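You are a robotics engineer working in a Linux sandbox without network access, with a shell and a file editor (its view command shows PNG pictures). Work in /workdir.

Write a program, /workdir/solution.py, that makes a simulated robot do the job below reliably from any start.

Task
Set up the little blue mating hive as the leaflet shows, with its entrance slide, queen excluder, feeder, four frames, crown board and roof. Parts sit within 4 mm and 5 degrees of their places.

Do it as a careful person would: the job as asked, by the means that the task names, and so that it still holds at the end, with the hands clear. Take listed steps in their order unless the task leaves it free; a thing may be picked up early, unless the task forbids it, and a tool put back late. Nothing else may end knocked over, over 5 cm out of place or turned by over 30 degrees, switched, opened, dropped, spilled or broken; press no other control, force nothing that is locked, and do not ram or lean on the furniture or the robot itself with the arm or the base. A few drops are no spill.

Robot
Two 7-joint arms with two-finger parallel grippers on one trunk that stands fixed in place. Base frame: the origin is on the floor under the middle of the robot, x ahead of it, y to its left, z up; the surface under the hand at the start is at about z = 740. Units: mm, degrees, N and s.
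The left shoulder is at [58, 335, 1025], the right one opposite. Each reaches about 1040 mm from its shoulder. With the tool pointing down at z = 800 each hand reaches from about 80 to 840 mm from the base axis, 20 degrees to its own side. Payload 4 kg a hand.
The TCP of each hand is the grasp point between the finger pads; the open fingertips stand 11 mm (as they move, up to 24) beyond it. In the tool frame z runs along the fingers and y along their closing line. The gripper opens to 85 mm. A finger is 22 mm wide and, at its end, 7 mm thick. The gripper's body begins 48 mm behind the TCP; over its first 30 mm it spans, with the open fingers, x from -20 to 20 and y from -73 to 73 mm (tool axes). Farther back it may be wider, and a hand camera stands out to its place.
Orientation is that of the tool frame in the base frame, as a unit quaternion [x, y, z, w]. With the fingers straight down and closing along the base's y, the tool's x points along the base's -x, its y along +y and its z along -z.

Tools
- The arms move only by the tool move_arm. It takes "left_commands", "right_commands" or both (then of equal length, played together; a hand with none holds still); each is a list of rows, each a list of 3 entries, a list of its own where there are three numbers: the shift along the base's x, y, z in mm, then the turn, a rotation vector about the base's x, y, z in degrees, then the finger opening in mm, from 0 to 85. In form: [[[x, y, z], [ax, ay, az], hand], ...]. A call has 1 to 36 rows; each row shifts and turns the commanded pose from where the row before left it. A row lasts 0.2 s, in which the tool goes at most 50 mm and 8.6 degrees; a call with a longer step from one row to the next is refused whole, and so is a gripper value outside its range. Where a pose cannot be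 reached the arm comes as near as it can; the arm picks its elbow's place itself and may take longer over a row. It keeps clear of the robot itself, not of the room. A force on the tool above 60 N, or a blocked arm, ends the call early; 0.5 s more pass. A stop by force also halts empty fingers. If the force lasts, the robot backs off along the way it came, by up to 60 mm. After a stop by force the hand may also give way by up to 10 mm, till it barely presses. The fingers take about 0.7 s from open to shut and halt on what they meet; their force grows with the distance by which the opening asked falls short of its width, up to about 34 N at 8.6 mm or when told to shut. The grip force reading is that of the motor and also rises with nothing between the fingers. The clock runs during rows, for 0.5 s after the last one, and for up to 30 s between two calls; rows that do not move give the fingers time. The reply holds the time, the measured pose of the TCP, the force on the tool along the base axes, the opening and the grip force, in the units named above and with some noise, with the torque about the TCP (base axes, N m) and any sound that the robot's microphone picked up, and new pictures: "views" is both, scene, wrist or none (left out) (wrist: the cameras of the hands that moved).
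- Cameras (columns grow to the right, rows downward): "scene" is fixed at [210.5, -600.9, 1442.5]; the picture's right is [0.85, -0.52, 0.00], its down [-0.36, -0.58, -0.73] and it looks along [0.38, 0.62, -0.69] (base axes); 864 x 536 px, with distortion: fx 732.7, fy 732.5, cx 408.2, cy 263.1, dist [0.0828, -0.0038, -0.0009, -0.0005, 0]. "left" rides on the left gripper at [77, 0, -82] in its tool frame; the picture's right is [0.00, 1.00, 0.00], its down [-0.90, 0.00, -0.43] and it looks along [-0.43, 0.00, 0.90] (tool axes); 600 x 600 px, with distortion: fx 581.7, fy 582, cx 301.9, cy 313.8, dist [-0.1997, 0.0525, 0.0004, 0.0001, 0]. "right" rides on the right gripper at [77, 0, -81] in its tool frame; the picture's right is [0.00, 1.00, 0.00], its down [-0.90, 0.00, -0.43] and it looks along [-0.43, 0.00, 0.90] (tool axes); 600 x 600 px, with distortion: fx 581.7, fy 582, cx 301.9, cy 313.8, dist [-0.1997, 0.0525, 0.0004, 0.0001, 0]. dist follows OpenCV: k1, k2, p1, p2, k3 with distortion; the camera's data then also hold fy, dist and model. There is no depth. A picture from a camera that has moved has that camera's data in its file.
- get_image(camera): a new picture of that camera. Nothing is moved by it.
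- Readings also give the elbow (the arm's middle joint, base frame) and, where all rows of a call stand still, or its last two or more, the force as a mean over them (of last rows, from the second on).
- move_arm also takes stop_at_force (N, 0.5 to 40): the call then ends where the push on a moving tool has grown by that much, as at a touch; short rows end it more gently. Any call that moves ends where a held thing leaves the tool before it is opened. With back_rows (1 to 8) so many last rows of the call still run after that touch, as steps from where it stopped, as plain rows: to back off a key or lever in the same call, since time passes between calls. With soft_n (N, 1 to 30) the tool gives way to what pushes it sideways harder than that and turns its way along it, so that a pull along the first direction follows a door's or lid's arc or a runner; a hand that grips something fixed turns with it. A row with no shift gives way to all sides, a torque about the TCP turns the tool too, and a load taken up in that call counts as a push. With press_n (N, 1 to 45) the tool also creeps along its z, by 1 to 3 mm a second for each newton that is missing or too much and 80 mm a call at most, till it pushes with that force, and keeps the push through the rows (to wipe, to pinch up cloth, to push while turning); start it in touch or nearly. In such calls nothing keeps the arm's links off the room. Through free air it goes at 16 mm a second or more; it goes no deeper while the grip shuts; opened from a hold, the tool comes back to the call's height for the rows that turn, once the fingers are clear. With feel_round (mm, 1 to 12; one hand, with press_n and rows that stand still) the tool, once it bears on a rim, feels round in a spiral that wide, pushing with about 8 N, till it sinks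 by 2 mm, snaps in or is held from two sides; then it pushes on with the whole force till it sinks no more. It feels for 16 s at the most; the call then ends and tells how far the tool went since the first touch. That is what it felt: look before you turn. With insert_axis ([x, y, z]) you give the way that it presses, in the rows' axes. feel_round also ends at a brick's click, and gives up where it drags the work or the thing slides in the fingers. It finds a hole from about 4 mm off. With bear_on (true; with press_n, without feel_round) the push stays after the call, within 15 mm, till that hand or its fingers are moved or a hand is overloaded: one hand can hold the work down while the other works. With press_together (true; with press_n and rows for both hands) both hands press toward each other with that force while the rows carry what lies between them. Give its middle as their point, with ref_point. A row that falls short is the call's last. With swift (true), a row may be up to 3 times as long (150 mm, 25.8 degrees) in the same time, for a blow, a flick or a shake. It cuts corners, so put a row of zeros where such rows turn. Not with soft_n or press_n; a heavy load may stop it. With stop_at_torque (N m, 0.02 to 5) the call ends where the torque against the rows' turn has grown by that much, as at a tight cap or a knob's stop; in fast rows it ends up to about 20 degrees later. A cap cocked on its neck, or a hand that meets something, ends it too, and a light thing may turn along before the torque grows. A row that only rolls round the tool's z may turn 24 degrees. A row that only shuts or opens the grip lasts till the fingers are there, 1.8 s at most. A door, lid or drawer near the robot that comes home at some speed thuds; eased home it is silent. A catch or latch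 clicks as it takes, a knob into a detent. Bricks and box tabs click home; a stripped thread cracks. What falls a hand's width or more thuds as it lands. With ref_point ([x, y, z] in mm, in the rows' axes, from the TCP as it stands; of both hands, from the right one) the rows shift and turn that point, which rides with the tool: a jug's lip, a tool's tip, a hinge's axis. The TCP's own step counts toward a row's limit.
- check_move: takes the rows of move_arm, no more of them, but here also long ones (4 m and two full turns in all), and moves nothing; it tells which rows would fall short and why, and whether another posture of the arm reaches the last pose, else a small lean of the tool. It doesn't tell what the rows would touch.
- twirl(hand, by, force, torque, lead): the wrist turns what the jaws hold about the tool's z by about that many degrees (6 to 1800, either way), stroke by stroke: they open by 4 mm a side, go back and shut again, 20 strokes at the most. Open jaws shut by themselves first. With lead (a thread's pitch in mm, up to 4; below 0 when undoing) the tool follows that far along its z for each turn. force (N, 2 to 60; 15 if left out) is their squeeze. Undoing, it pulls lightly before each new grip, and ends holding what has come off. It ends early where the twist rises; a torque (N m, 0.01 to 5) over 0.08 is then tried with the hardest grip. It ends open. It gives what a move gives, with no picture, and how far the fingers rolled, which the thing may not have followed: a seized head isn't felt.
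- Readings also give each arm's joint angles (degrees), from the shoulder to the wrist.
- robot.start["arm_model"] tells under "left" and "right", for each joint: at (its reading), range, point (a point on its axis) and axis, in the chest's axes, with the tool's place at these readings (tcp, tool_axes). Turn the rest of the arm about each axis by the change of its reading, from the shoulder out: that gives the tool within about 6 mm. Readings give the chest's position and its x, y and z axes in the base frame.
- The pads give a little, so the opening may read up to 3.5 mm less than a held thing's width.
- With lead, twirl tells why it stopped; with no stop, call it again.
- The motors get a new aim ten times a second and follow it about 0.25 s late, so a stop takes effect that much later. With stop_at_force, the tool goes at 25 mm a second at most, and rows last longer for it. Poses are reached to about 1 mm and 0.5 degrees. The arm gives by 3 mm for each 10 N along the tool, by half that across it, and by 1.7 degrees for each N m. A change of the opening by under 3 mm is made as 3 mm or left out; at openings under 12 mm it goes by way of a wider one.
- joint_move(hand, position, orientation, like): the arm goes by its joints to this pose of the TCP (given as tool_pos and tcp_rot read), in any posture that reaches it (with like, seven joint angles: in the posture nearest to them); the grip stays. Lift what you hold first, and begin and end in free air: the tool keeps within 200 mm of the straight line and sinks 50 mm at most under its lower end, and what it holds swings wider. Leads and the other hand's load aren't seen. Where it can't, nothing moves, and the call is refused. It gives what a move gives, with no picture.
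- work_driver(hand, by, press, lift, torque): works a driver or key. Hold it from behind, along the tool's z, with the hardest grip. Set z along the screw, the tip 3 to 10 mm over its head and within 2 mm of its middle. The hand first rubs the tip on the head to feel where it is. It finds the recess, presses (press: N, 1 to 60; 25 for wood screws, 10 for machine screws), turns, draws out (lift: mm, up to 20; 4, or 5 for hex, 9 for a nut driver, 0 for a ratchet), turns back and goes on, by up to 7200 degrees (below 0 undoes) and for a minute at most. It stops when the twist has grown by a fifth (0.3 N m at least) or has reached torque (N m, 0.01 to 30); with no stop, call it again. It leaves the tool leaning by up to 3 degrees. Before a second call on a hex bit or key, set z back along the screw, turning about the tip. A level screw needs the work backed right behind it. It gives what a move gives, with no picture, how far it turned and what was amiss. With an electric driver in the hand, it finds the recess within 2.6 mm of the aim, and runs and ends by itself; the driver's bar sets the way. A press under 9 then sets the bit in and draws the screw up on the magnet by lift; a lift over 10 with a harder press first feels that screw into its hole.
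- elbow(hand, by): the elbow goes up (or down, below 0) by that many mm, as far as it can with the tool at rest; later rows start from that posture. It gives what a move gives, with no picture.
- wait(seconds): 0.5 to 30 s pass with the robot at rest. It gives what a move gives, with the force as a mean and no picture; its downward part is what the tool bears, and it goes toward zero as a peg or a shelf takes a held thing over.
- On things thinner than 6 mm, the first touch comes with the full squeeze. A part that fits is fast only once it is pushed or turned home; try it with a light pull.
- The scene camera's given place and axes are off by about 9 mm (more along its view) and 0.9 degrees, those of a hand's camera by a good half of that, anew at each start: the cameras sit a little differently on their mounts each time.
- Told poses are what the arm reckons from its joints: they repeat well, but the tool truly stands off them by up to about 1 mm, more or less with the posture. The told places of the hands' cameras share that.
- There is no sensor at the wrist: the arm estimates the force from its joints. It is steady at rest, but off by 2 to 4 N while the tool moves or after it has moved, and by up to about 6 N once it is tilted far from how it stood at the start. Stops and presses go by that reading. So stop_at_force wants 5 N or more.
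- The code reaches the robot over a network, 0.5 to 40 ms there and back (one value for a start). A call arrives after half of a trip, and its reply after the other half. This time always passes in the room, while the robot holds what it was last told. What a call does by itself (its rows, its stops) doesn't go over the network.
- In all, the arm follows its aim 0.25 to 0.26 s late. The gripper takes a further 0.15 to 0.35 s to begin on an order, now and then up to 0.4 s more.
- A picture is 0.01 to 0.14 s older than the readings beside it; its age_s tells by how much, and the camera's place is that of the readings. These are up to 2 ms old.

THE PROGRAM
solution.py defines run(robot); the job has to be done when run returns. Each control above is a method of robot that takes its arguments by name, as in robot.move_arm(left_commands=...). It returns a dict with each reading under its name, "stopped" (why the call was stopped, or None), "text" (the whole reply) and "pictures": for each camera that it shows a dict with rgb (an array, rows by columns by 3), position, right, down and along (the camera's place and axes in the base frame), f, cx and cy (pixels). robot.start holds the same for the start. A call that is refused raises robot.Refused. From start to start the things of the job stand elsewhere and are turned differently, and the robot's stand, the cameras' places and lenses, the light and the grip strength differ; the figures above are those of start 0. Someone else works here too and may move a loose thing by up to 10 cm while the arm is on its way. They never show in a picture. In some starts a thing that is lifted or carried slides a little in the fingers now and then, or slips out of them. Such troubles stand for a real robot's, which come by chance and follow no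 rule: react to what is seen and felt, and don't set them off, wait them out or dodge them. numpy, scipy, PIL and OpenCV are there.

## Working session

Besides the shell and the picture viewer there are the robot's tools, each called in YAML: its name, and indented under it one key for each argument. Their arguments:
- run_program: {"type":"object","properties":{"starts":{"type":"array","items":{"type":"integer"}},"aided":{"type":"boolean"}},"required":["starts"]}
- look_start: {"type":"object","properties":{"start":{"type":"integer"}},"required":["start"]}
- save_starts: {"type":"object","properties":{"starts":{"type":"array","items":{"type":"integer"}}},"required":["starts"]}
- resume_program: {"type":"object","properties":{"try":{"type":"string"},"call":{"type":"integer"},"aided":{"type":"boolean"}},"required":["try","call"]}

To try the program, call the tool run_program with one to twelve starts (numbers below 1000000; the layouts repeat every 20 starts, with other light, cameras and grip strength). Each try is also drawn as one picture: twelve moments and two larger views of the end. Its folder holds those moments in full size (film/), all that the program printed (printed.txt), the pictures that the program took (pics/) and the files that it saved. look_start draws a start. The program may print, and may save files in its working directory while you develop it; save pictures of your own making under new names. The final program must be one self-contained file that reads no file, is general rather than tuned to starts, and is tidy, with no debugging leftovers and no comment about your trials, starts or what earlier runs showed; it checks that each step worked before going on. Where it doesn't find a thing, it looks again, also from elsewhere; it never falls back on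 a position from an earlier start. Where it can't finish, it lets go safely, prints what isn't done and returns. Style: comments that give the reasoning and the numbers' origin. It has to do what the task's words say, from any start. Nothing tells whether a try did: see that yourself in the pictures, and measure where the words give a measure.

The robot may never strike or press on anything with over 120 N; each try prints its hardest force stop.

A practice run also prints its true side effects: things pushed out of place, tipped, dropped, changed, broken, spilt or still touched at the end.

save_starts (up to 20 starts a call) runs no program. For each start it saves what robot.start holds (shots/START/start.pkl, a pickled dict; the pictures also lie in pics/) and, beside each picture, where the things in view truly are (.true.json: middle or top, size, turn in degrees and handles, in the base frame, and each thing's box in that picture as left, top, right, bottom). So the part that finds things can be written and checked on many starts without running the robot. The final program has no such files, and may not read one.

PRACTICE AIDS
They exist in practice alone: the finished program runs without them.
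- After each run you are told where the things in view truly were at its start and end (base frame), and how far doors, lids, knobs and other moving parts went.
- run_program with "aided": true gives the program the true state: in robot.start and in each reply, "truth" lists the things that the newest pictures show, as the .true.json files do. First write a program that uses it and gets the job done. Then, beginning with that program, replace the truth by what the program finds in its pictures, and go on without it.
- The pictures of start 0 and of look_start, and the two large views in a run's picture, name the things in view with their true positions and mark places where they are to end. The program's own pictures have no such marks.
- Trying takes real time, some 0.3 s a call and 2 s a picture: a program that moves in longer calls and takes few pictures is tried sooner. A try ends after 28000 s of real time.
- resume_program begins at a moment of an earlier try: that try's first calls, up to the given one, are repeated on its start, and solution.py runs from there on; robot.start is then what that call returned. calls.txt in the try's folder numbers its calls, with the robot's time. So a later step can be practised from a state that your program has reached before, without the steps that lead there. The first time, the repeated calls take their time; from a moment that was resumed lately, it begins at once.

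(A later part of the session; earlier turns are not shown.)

```bash
cd /workdir; sed -n 1,340p src/f_job.py
```

```text
# ---------------------------------------------------------------- the job

STAND_OFF = 50.0    # from this far back along its fingers a hand has its last look at a thing


def wedges(grip):
    """An excluder that lies flat can only be taken by its edges, 1 mm wider than the open fingers."""
    return grip.width > grip.opening


@functools.lru_cache(maxsize=None)
def fits(shape, number):
    """Whether the open hand can reach this grip on the bare thing."""
    grip = GRIPS[shape][number]
    return wedges(grip) or all(
        clearance(hand_shape(grip.opening), backed(grip.tool, back), [(shape, np.eye(4))]) > 1.5
        for back in (-0.5, 15, 30))


def lies_flat(part):
    """Whether a thin part lies on its face; the slide then has its tab up."""
    if part.shape is SLIDE:
        return part.pose[2, 1] < -0.95
    return part.shape in (EXCLUDER, FRAME) and abs(part.pose[2, 0]) > 0.95


def tool_lean(tool):
    return 180 - lean_of(tool)


def release_height(part, tool, width):
    """How far over its seat a part is let go by a tool that would end at this pose.

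    From 7 mm behind its tip a finger is so thick that it would wedge between a frame and the end
    wall or the next frame. So a frame is let go early, and then pressed home from above.
    """
    tips = apply(tool, hand_shape(round(width)).corners)[:, 2].min()
    return max(0, TABLE + RIM - 6.5 - tips) if part.shape is FRAME else 0


class Job(Bench):
    """Picks the parts up, passes them to the other hand where needed, and sets them in."""

    # ------------------------------------------------------------ choosing grips

    def grips_on(self, thing, pose, arms):
        """(arm, grip) for a thing at a pose, the best first: upright and well within reach."""
        ranked = []
        for arm, (number, grip) in itertools.product(arms, enumerate(GRIPS[thing.shape])):
            tool = pose @ grip.tool
            if tool_lean(tool) < 66:
                spare = arm.spare(tool, backed(tool, STAND_OFF), lifted(tool, 40))
                if spare > 3:
                    cost = (grip.cost + tool_lean(tool) / 2 + max(0, 25 - spare)
                            + norm(tool[:2, 3] - arm.shoulder[:2]) / 25
                            + sum(25 for bad in thing.tried if np.less(gap(tool, bad), (12, 25)).all())
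                            + sum(25 for bad in thing.given_up if bad is grip))
                    ranked.append((cost, number, arm))
        for _, number, arm in sorted(ranked, key=lambda r: r[0]):
            if fits(thing.shape, number):
                yield arm, GRIPS[thing.shape][number]

    def can_pick(self, arm, thing, grip, margin):
        tool = thing.pose @ grip.tool
        low = apply(thing.pose, thing.shape.corners)[:, 2].min()
        sideways = (-10, 4) if wedges(grip) else (0,)   # the hand's travel in wedge_on
        return (arm.spare(lifted(tool, max(0, self.top() - low) * (thing is not self.hive))) > 2
                and self.room(tool, round(grip.width), thing) > min(margin, 1.2)
                and all(self.room(tool @ shift(0, y, 0), grip.opening, thing) > min(margin, 2) for y in sideways)
                and all(self.room(backed(tool, back), grip.opening, thing) > margin
                        for back in (6, 20, STAND_OFF)))

    def seat_for(self, arm, part, grip=None):
        """The seat to which an arm can bring a part with a grip, or as it holds it now; or None."""
        held = grip is None
        tool, width = (inv(part.in_hand), part.grip.width) if held else (grip.tool, grip.width)
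        # A plan needs reach and room to spare, as the part will sit a little differently in the hand.
        best, most = None, 0 if held else 8
        for seat in part.seats(self.hive.pose):
            spare = arm.spare(*[pose @ tool for pose in (seat, *part.lining_up(self.hive.pose, seat))])
            distance, angle = gap(seat, part.pose)
            lined_up = held and angle < 90 and distance < 130
            if held and angle < 90 and spare > (4 if lined_up else 10):
                spare += 100    # no need to turn it round
            if spare > most and tool_lean(seat @ tool) < 66:
                up = release_height(part, seat @ tool, width)
                room = min(self.room(lifted(seat @ tool, up + more), round(width), part) for more in (0, 20))
                # When a frame is let go its lugs should be in their notches, which are 11 mm deep.
                if up < (18 if lined_up else 11) and room > (-3 if lined_up else -1):
                    best, most = seat, spare
        return best

    def seating_grips(self, arm, part):
        """The grips with which an arm can set a part in, the best first."""
        choices = joined(self.grips_on(part, seat, [arm]) for seat in part.seats(self.hive.pose))
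        return [grip for _, grip in choices if self.seat_for(arm, part, grip) is not None]

    def meeting(self, giver, part, held, grips):
        """Where the other hand can take a held part over, and with which of the grips; or None."""
        taker, tool = giver.other, held.tool
        holding = [(hand_shape(round(held.width)), tool), (hand_shape(held.opening), tool)]
        # Not over the open hive, out of which a dropped part is hard to get.
        spots = self.open_spots()
        spots = spots[(np.abs(spots[:, 1] - self.hive.pose[1, 3] + 120) < 220)
                      & (box_distance(apply(inv(self.hive.pose), np.c_[spots, np.full(len(spots), BOARD + 50)]),
                                      HIVE.boxes + (-25, 25)) > 25)
                      & (spots[:, 0] < self.hive.pose[0, 3] + 20)]
        costs = self.crowding(part, spots) / 6
        for grip in grips:
            # The two wrists need at least 55 degrees between them.
            if tool[:3, 2] @ grip.tool[:3, 2] > 0.57 or any(
                    clearance(hand_shape(grip.opening), backed(grip.tool, back), holding) < 5
                    for back in (0, 20, STAND_OFF)):
                continue
            # The hands meet like a V, each from its own side.
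            down, across = tool[:3, 2] + grip.tool[:3, 2], tool[:3, 2] - grip.tool[:3, 2]
            vee = tool_pose((0, 0, 0), -Z, -giver.sign * Y) @ inv(
                tool_pose(grip.tool[:3, 3], down + 1e-3 * X, across))
            ranked, random = [], np.random.default_rng(0)
            for spot in random.integers(len(spots), size=900):
                height = random.uniform(70, 280)
                pose = nudge(np.r_[spots[spot], TABLE + height, random.uniform(-1, 1, 3) * (25, 40, 60)]) @ vee
                tools = [backed(pose @ hand, back) for hand in (tool, grip.tool) for back in (0, STAND_OFF)]
                spare = min(giver.spare(*tools[:2]), taker.spare(*tools[2:]))
                if spare > 8:
                    # A dropped part bounces about as far as it has fallen.
                    risk = height / (spots[spot, 0] - self.table_edge())
                    ranked.append((costs[spot] + 30 * risk + height / 12 - min(spare, 20), pose, tools))
            for _, pose, tools in sorted(ranked, key=lambda r: r[0]):
                if (clearance(part.shape, pose, self.scene(part)) > 20
                        and apply(pose, part.shape.corners)[:, 2].min() > TABLE + 20
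                        and all(self.room(hand, 52, part) > 20 for hand in tools)):
                    return pose, grip
        return None

    def choose_grip(self, part, *margins):
        """The best (arm, grip) for a part, or None; one with no change of hands comes first."""
        choices = list(self.grips_on(part, part.pose, self.arms))
        seating_grips = functools.lru_cache()(self.seating_grips)
        for margin in margins:
            for arm, grip in choices:
                if self.seat_for(arm, part, grip) is not None and self.can_pick(arm, part, grip, margin):
                    return arm, grip
            for arm, grip in choices:
                if (self.can_pick(arm, part, grip, margin)
                        and self.meeting(arm, part, grip, seating_grips(arm.other, part))):
                    return arm, grip
        return None

    def choose_frame(self, part):
        """The frames are alike: for a seat take one that is in it or in the way, else any free one."""
        def rank(frame):
            aside = np.abs(apply(inv(self.hive.pose) @ frame.pose, FRAME.middle)[:2]) > (115, 62)
            free = any(self.can_pick(arm, frame, grip, 1.5)
                       for arm, grip in self.grips_on(frame, frame.pose, self.arms))
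            return not part.is_home(self.hive.pose, frame.pose), aside.any(), not free, lean_of(frame.pose) < 10

        best = min((frame for frame in self.frames if not frame.seated), key=rank)
        part.pose, best.pose = best.pose, part.pose
        part.seated = part.is_home(self.hive.pose, part.pose)

    def strokes(self, part, way, length):
        """Poses from and to which shut fingers can shift a part, were nothing else in the way.

        They push at its side or, if it lies flat, drag it from above.
        """
        hand, itself = hand_shape(0), [(part.shape, part.pose)]
        centre = apply(part.pose, part.shape.skin.mean(0))
        low = apply(part.pose, part.shape.corners)[:, 2].min()

        def clear_of_it(tool, away):
            return next(d for d in range(0, 200, 2) if clearance(hand, shift(d * away) @ tool, itself) > 1)

        for lean, roll in itertools.product((0, 20, -20), (90, -90, 0, 180)):
            tool = turn(np.cross(way, Z), lean) @ tool_pose((0, 0, 0), -Z, way) @ turn(Z, roll)
            tips = apply(tool, hand.corners)[:, 2].min()
            tool[:3, 3] = (*(centre - fingertip(0) * tool[:3, 2])[:2], low + 3 - tips)
            if lies_flat(part):
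                for under in (tool, shift(28 * way) @ tool):
                    start = lifted(under, clear_of_it(under, Z))
                    yield start, shift(length * way) @ start
            else:
                for inside in (tool, lifted(tool, 8)):
                    back = clear_of_it(inside, -way)
                    # The fingers must meet a side of the part, not ride up a flat slope.
                    if back and back - clear_of_it(lifted(inside, 4), -way) <= 4:
                        yield shift(-(back + 4) * way) @ inside, shift((length - back) * way) @ inside

    def pusher(self, part, way, length):
        """An arm and a stroke of its fingers that shifts a part so far, or None."""
        for start, end in self.strokes(part, way, length):
            poses = [backed(start, STAND_OFF), backed(start, 20), backed(end, 20),
                     *(between(start, end, t) for t in np.linspace(0, 1, 5))]
            # A push that would begin where an earlier one did has not moved the part.
            if (all(gap(start, before)[0] > 15 for before in part.tried)
                    and all(self.room(pose, 0, part) > 2 for pose in poses)):
                for arm in self.arms[::1 if start[1, 3] > 0 else -1]:
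                    if arm.spare(*poses, arm.over(start, self.top())) > 5:
                        return arm, start, end
        return None

    def choose_push(self, part, anyhow):
        """The push that brings a part most into the open, or None. If anyhow, it need not gain."""
        centre, others = apply(part.pose, part.shape.middle), self.scene(part)
        # Raised by 4 mm, the part is clear of what it lies on, but not of a board's edge.
        free = lifted(part.pose, 4)
        least = min(clearance(part.shape, free, others), 2) - 1.5
        spots = self.open_spots()
        low, high = np.minimum(spots.min(0) - (25, 0), centre[:2]), np.maximum(spots.max(0) + (25, 0), centre[:2])
        ranked = []
        for heading in range(0, 360, 15):
            way = turn(Z, heading)[:3, 0]
            for length in range(10, 130, 10):
                end = (centre + length * way)[:2]
                if ((end < low) | (end > high)).any() or clearance(
                        part.shape, shift(length * way) @ free, others) < least:
                    break
                ranked.append((self.crowding(part, [end])[0] + abs(length - 60 * anyhow) / 12, way, length))
        now = self.crowding(part, [centre])[0]
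        pushes = (self.pusher(part, way, length)
                  for cost, way, length in sorted(ranked, key=lambda r: r[0]) if cost < now or anyhow)
        return next(filter(None, pushes), None)

    # ------------------------------------------------------------ gripping and letting go

    def wedge_on(self, arm, tool, grip):
        """One finger goes down beside the excluder and nudges it; the other is then pressed down
        over its far edge with 15 N, as the arm yields 3 mm for each 10 N. The sprung fingers hold
        it by themselves, and a squeeze would pop it out. Returns why it failed, or None."""
        for side in (1, -1) * 3:
            tip = shift(0, 42.5 * side, fingertip(85))
            over, beside, *press = [
                tool @ shift(0, side * aside, down) @ tip @ turn(X, side * roll) @ inv(tip)
                for aside, down, roll in ((3, -10, 4), (3, 2.2, 4), (-2, 2.2, 4), (-5, 2.2, 0), (-6, 9, 0))]
            tool = tool @ shift(0, -6 * side, 0)
            stopped = arm.feel_to(over)
            if stopped:
                return stopped
            arm.feel_to(beside, step=2)
            arm.move(beside, *press, backed(tool, -2.5), backed(tool, 14), step=1.5, swing=1)
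            if arm.holds(grip.width):
                return None
        return 'the fingers did not get over its edges'

    def pinch(self, arm, tool, grip):
        """Go in, shut the fingers and check the width that they hold. Returns why it failed, or None."""
        stopped = arm.feel_to(tool, step=5)
        if stopped and gap(arm.pose, tool)[0] > 3:
            return stopped
        arm.grip(0)
        held = arm.opening
        if arm.holds(grip.width) and held < grip.width + 3.5:
            return None
        arm.grip(grip.opening)
        return f'the fingers held {held} mm'

    def shut_on(self, arm, thing, grip):
        """Take hold of a thing from the stand-off."""
        tool = thing.pose @ grip.tool
        arm.settle(backed(tool, STAND_OFF))
        arm.move(backed(tool, 32), step=10)
        failed = self.wedge_on(arm, tool, grip) if wedges(grip) else self.pinch(arm, tool, grip)
        if failed:
            thing.tried.append(tool)
            arm.move(backed(arm.pose, STAND_OFF), step=15)
            raise Trouble(f'the grip on the {thing.name} failed: {failed}')
        # The fingers have pushed the thing to the middle between them.
        thing.in_hand, thing.grip, arm.load = inv(grip.tool), grip, thing

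    def pick(self, arm, thing, grip):
        arm.jaw = grip.opening if arm.pose[2, 3] > self.top() + 25 else arm.jaw
        self.go(arm, backed(thing.pose @ grip.tool, STAND_OFF))
        if abs(arm.opening - grip.opening) > 3:
            arm.grip(grip.opening)
        self.last_look(arm, thing)
        self.shut_on(arm, thing, grip)

    def take(self, arm, part, grip):
        self.pick(arm, part, grip)
        # Straight up out of a rack, which is 20 mm deep.
        stopped = arm.move(lifted(arm.pose, 30), step=8)
        if stopped:
            raise Trouble(f'lifting the {part.name} failed: {stopped}')
        self.check_hold(arm)

    def last_look(self, arm, thing):
        """Someone may have moved the thing while the hand was on its way."""
        # One picture tells little about height and lean, so these stay nearly as they were.
        spread = (4, 4, 0.3, 0.1, 0.1, 3) if lean_of(thing.pose) < 5 else (1.5, 1.5, 1.5, 1, 1, 1)
        # If it was missed before and then found in the same place, it just shows badly from here.
        doubted = thing.missed_at is not None and gap(thing.missed_at, thing.pose)[0] < 12
        if not self.follow(thing, [arm.view()], spread) and not doubted:
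            thing.missed_at = thing.pose
            raise Trouble(f'the {thing.name} is not where it was')

    def push(self, part, arm, start, end):
        arm.grip(0)
        self.go(arm, backed(start, STAND_OFF))
        self.last_look(arm, part)
        part.tried.append(start)
        if lies_flat(part):
            arm.feel_to(lifted(start, -5), step=5)
            arm.move(end @ inv(start) @ arm.pose, step=5, press_n=6)
        elif not arm.feel_to(start, step=5):
            arm.feel_to(end, step=5)
        arm.move(lifted(between(arm.pose, start, 0.03), 6), backed(arm.pose, STAND_OFF), step=12)
        part.pose = shift(*(end - start)[:2, 3], 0) @ part.pose

    def let_go(self, arm, opening):
        """Open the fingers and draw them back from the thing."""
        arm.load = None
        if opening != arm.jaw:
            arm.grip(opening)
        arm.move(backed(arm.pose, 25), step=8)
        arm.move(backed(arm.pose, 35), step=18)

    def check_hold(self, arm):
        if not arm.holds(arm.load.grip.width):
            raise Trouble(f'the {arm.load.name} has slipped out')

    def see_in_hand(self, arm, part, views):
        """Find how a held part sits in the fingers."""
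        # Between flat pads it can slide along them and turn about their closing line, no more.
        closing = np.abs(part.in_hand[1, :3])
        found = []
        for size in (2, 10, 18, 30):
            spread = np.r_[2 + size * (1 - closing), 2 + 1.5 * size * closing]
            found.append(track(part.shape, views, part.pose, spread, self.scene(part)))
            if found[-1][1][0] > 0.85:
                break
        # A wider search has to do clearly better, as it has more ways to agree by chance.
        best = np.argmax([merit(fit) - 0.02 * i for i, fit in enumerate(found)])
        if not self.accept(part, *found[best], expected=True):
            raise Trouble(f'the {part.name} was not seen in the hand')
        part.in_hand = inv(arm.pose) @ part.pose

    def hand_over(self, giver, part):
        taker, held = giver.other, part.grip._replace(tool=inv(part.in_hand))
```

```bash
cd /workdir; sed -n 341,700p src/f_job.py
```

```text
        plan = self.meeting(giver, part, held, self.seating_grips(taker, part))
        if not plan:
            raise Trouble(f'the {part.name} cannot be passed to the other hand')
        pose, grip = plan
        self.go(giver, pose @ inv(part.in_hand))
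        taker.jaw = grip.opening
        self.go(taker, backed(part.pose @ grip.tool, STAND_OFF))
        self.see_in_hand(giver, part, [taker.view(), giver.view()])
        self.shut_on(taker, part, grip)
        self.let_go(giver, held.opening)
        giver.move(backed(giver.pose, 60))
        self.rest(giver)
        self.check_hold(taker)
        return taker

    # ------------------------------------------------------------ setting a part in

    def watch(self, arm, part, seat):
        """Let the other hand look along the hive at the place where this one works."""
        hive, other = self.hive.pose, arm.other
        poses = [seat, *part.lining_up(hive, seat)]
        avoid = [(hand_shape(50), pose @ inv(part.in_hand)) for pose in poses]
        avoid += [(part.shape, pose) for pose in poses]
        point = apply(hive, (part.seat[0, 3] / 2, part.seat[1, 3], RIM + 20))
        self.take_viewpoint(other, point, 320, other.sign * 110, 50, avoid)

    def measure(self, arm, part):
        """See how a held part stands to the hive. False if the hive was found elsewhere."""
        self.check_hold(arm)
        views = [arm.view(), arm.other.view()]
        if not self.see_hive(views):
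            return False
        self.see_in_hand(arm, part, views)
        return True

    def line_up(self, arm, part, stage):
        """Bring a held part to one of its leads by sight, and return its seat."""
        for _ in range(5):
            still_there = self.measure(arm, part)
            seat = self.seat_for(arm, part)
            if not still_there or seat is None:
                return None
            goal = part.lining_up(self.hive.pose, seat)[stage]
            distance, angle = gap(part.pose, goal)
            if distance > 15 or angle > 10:
                self.go(arm, goal @ inv(part.in_hand))
                self.watch(arm, part, seat)
            arm.settle(goal @ inv(part.in_hand))
            if distance < 4 and angle < 2.5:
                return seat
        raise Trouble(f'the {part.name} could not be lined up')

    def press_frame(self, arm, seat):
        """Let a frame go into its notches, and level it there with the shut fingers."""
        frame, arm.load = arm.load, None
        top = apply(seat, (0, 0, 89))
        tool = backed(tool_pose(top, -Z, np.cross(arm.pose[:3, 1], -Z)), fingertip(0))
        if arm.spare(tool, backed(tool, 60)) < 0:
            tool = backed(make_pose(arm.pose[:3, :3], top), fingertip(0))   # a leaning hand reaches farther
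        arm.grip(frame.grip.width + 5)
        arm.move(backed(arm.pose, 15), lifted(tool, 15), step=8)
        arm.grip(0)
        arm.feel_to(lifted(tool, -3))
        frame.pose = seat

    def set_in(self, arm, part):
        """Line a held part up, lower it until it bears on its seat, and let go."""
        for _ in range(4):
            seat = self.seat_for(arm, part)
            if seat is None:
                raise Trouble(f'the {arm.side} arm cannot reach the seat of the {part.name}')
            for stage in range(len(part.lead)):
                tool = part.lining_up(self.hive.pose, seat)[stage] @ inv(part.in_hand)
                if stage == 0:
                    self.go(arm, tool)
                    self.watch(arm, part, seat)
                else:
                    arm.feel_to(tool, step=5)
                seat = self.line_up(arm, part, stage)
                if seat is None:
                    break
            else:
                height, hand = part.lead[-1][2], inv(part.in_hand)
                arm.settle(lifted(seat, height) @ hand)
                above = release_height(part, seat @ hand, part.grip.width)
                arm.feel_to(lifted(seat, above or -2) @ hand)
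                self.check_hold(arm)
                short = part.pose[2, 3] - seat[2, 3] - above
                if short < 2.5:
                    if part.shape is FRAME:
                        self.press_frame(arm, seat)
                    self.let_go(arm, arm.jaw if part.shape is FRAME else part.grip.width + 16)
                    return
                print(f'The {part.name} stopped {short:.0f} mm short; lining it up again.')
                arm.move(lifted(seat, height) @ hand, step=8)
        raise Trouble(f'the {part.name} would not go in')

    def check_seat(self, part, views=()):
        """Note whether a part is in its seat; if the views leave a doubt, look more closely."""
        if not (views and self.see_hive(views) and self.follow(part, views, (3, 3, 5, 3, 3, 3))
                and part.is_home(self.hive.pose, part.pose)):
            self.take_stock(part)
        part.seated = part.is_home(self.hive.pose, part.pose)
        if part is self.crown:
            self.hive.shape = COVERED_HIVE if part.seated else HIVE

    def review(self):
        """Make sure that the topmost parts in the hive are still in their seats."""
        point = self.hive.pose[:3, 3] + RIM * Z
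        views = self.look(self.nearer_arm(point), point, 300, *STEEP_VIEWS)
        for part in [self.crown] if self.crown.seated else self.frames:
            if part.seated:
                self.hive.shape = HIVE
                self.check_seat(part, views)

    def loosen(self, part, anyhow=False):
        """Bring a part into the open, by any grip or else by a push. False if neither is possible."""
        part.awkward.append(part.pose)
        for arm, grip in self.grips_on(part, part.pose, self.arms):
            if not wedges(grip) and self.can_pick(arm, part, grip, 1.5):
                self.take(arm, part, grip)
                self.set_aside(arm)
                break
        else:
            push = self.choose_push(part, anyhow) if lean_of(part.pose) > 20 else None
            if not push:
                return False
            self.push(part, *push)
        self.find(part)
        return True

    def fetch(self, part):
        """Pick a part up and return the arm; None if something had to be moved first."""
        choice = self.choose_grip(part, 4, 1.5)
        if not choice and self.loosen(part):
            return None
        # As a last resort the fingers may graze something: they give, and a touch stops them.
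        choice = choice or self.choose_grip(part, -2)
        if choice:
            self.take(choice[0], part, choice[1])
            return choice[0]
        near = [other for other in self.parts if other is not part and not other.seated
                and clearance(other.shape, other.pose, [(part.shape, part.pose)]) < 40]
        if any(self.loosen(other) for other in near) or self.loosen(part, anyhow=True):
            return None
        raise Trouble(f'no grip was found for the {part.name}')

    def fit(self, part):
        """One go at setting a part in, from the table or from the hand that still holds it."""
        arm = self.holder(part)
        if not arm and part in self.frames:
            self.choose_frame(part)
        if not arm and not part.seated:
            arm = self.fetch(part)
        if arm:
            if self.seat_for(arm, part) is None:
                arm = self.hand_over(arm, part)
            self.set_in(arm, part)
            self.check_seat(part, [arm.view(), arm.other.view()])

    # ------------------------------------------------------------ turning the hive

    def work_place(self):
        """Between the boards, with the entrance toward the robot.

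        It stands well back from the table's edge, so that a dropped slide stays on the table, but
        both its ends are within 720 mm of a shoulder, where a nearly upright hand still reaches.
        """
        right, left = self.fittings_board.pose, self.parts_board.pose
        y = (right[1, 3] + left[1, 3]) / 2
        across = max(y + 76 - self.right.shoulder[1], self.left.shoulder[1] - y)
        x = max(470, min(right[0, 3] + 40, self.right.shoulder[0] + np.sqrt(720 ** 2 - across ** 2)))
        others = self.scene(self.hive)
        places = [flat(x + back, y + aside, TABLE, -90)
                  for back in (-90, -60, -30, 0, 30) for aside in range(-40, 41, 10)]
        return max(places, key=lambda place: min(clearance(HIVE, place, others[:2]), 12) * 3
                   + min(clearance(ROOF, lifted(place, 60), others[2:]), 30)
                   - abs(place[0, 3] - x) / 8 - abs(place[1, 3] - y / 2) / 20)

    def carrying(self, goal):
        """An arm, a grip and the hive's poses on a way to the goal, as low as the things allow."""
        start, others = self.hive.pose, self.scene(self.hive)
        angle = wrap(yaw_of(goal) - yaw_of(start))
        middle = (self.fittings_board.pose[:3, 3] + self.parts_board.pose[:3, 3]) / 2
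        pivots = [goal[:2, 3], start[:2, 3], middle[:2], middle[:2] - (60, 0)]
        choices = [choice for choice in self.grips_on(self.hive, start, self.arms)
                   if self.can_pick(choice[0], self.hive, choice[1], 4)]
        for height, pivot, swing in itertools.product(
                (20, 50, 118), pivots, (angle, angle - 360 * np.sign(angle))):
            corners = [(*start[:2, 3], 0), (*pivot, 0), (*pivot, swing), (*goal[:2, 3], swing)]
            way = [flat(x, y, TABLE + height, yaw_of(start) + turned)
                   for a, b in zip(corners, corners[1:]) if a != b for x, y, turned in
                   np.linspace(a, b, 2 + int(max(norm(np.subtract(a, b)[:2]) / 20, abs(a[2] - b[2]) / 6)))]
            # It may start close to something, but must not come closer than that.
            least = min(8, clearance(HIVE, way[0], others) - 1)
            if all(clearance(HIVE, pose, others) > least for pose in way):
                for arm, grip in choices:
                    joints, spare = zip(*[arm.posture(pose @ grip.tool) for pose in way])
                    if min(spare) > 3 and np.abs(np.diff(joints, axis=0)).max() < 30:
                        return arm, grip, way
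        raise Trouble('no way was found to turn the hive round')

    def turn_hive(self):
        """Stand the hive where both hands reach it well, with its entrance in view."""
        goal = self.work_place()
        distance, angle = gap(self.hive.pose, goal)
        self.hive.seated = distance < 30 and angle < 15 and lean_of(self.hive.pose) < 1
        if self.hive.seated:
            return
        arm, grip, way = self.carrying(goal)
        self.pick(arm, self.hive, grip)
        stopped = arm.move(*[pose @ grip.tool for pose in way], step=12, swing=6)
        self.check_hold(arm)
        if stopped:
            raise Trouble(f'carrying the hive failed: {stopped}')
        self.put_down(arm)
        self.hive.pose = flat(*self.hive.pose[:2, 3], TABLE, yaw_of(self.hive.pose))
        if not self.confirm(self.hive):
            self.find(self.hive)

    # ------------------------------------------------------------ the whole job

    def put_down(self, arm):
        """Lower a load until it bears on something, and let go."""
        thing = arm.load
        low = apply(thing.pose, thing.shape.corners)[:, 2].min()
        arm.feel_to(lifted(arm.pose, TABLE - 1 - low))
        self.let_go(arm, thing.grip.opening)

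    def free_places(self, arm, margin):
        """Poses in which a held part can be put down so far from all else, the most open and nearest first."""
        part, spots = arm.load, self.open_spots()
        centre = apply(part.pose, part.shape.middle)
        height = BOARD + 10 + centre[2] - apply(part.pose, part.shape.corners)[:, 2].min()
        costs = self.crowding(part, spots) + norm(spots - centre[:2], axis=1) / 25
        ranked = [(cost + abs(yaw) / 30, (*spot, height, yaw))
                  for cost, spot in zip(costs, spots) for yaw in range(-180, 180, 30)]
        others = self.scene(part, self.fittings_board, self.parts_board)
        for _, place in sorted(ranked):
            pose = flat(*place) @ shift(-centre) @ part.pose
            tool = pose @ inv(part.in_hand)
            if (not any(np.less(gap(pose, before), (60, 40)).all() for before in part.awkward)
                    and arm.spare(tool, arm.over(tool, self.top())) > 10
                    and clearance(part.shape, pose, others) > margin
                    and clearance(part.shape, pose, self.scene(part)) > 9
                    and self.room(tool, part.grip.opening, part) > 6):
                yield pose

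    def set_aside(self, arm):
        """Put a part down in the open, if possible turned so that one grip takes it to its seat."""
        part = arm.load
        grips = [(hand, grip) for hand in self.arms for grip in self.seating_grips(hand, part)
                 if tool_lean(part.pose @ grip.tool) < 50]

        def handy(pose):
            return any(hand.spare(pose @ grip.tool, backed(pose @ grip.tool, STAND_OFF),
                                  lifted(pose @ grip.tool, RIM)) > 10
                       and self.room(pose @ grip.tool, grip.opening, part) > 10 for hand, grip in grips)

        poses = itertools.chain(filter(handy, itertools.islice(self.free_places(arm, 25), 600 if grips else 0)),
                                self.free_places(arm, 45), self.free_places(arm, 9))
        pose = next(poses, None)
        if pose is not None:
            self.go(arm, pose @ inv(part.in_hand))
        self.put_down(arm)

    def holder(self, thing):
        """The arm that still holds a thing, or None."""
        return next((arm for arm in self.arms if arm.load is thing and arm.holds(thing.grip.width)), None)

    def recover(self, thing, afresh):
        """After trouble: keep the part in the hand unless starting afresh, else see where it lies."""
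        missing = [thing]
        for arm in self.arms:
            if not arm.load:
                continue
            missing.append(arm.load)
            if not arm.holds(arm.load.grip.width):
                arm.grip(arm.load.grip.width)
                arm.load = None
            elif arm.load is self.hive:
                self.put_down(arm)
            elif arm.load is not thing or (afresh and not wedges(thing.grip)):
                arm.load.given_up.append(arm.load.grip)
                self.set_aside(arm)
            else:
                arm.move(arm.over(arm.pose, self.top()), step=8, stop_at_force=2 * TOUCH)
        for other in self.things:
            if (other.lost or other in missing) and not self.holder(other):
                self.check_seat(other) if other in self.parts else self.find(other)
        if afresh and thing.seat is not None and thing.seat[2, 3] > 12:
            self.review()

    def set_up(self):
        """Work on the first step that is not done. Every third trouble starts that step afresh."""
        goes, troubles, troubled = collections.Counter(), collections.Counter(), False
        while thing := next((t for t in [self.hive, *self.parts] if not t.seated), None):
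            goes[thing] += 1
            if goes[thing] > 24:
                raise GiveUp(f'the {thing.name} could not be put in its place')
            try:
                if troubled:
                    self.recover(thing, afresh=troubles[thing] % 3 == 0)
                elif thing is self.hive:
                    self.turn_hive()
                else:
                    self.fit(thing)
                troubled = False
            except Trouble as trouble:
                print(f'Trying again: {trouble}')
                troubles[thing], troubled = troubles[thing] + 1, True

    def withdraw(self):
        """Put down what is still held, and take both hands out of the way."""
        for arm in self.arms:
            try:
                if arm.load and self.holder(arm.load):
                    self.put_down(arm) if arm.load is self.hive else self.set_aside(arm)
                self.rest(arm)
            except Trouble as trouble:
                print(f'While withdrawing: {trouble}')
                if arm.load:
                    self.put_down(arm)


def run(robot):
    job = Job(robot)
    try:
        job.survey()
        job.set_up()
        print('The hive is set up.')
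    except Exception as trouble:    # whatever stops the job, the hands are to end empty and clear
        print(f'Stopped: {trouble}. Not in place:', ', '.join(p.name for p in job.parts if not p.seated))
    job.withdraw()
```

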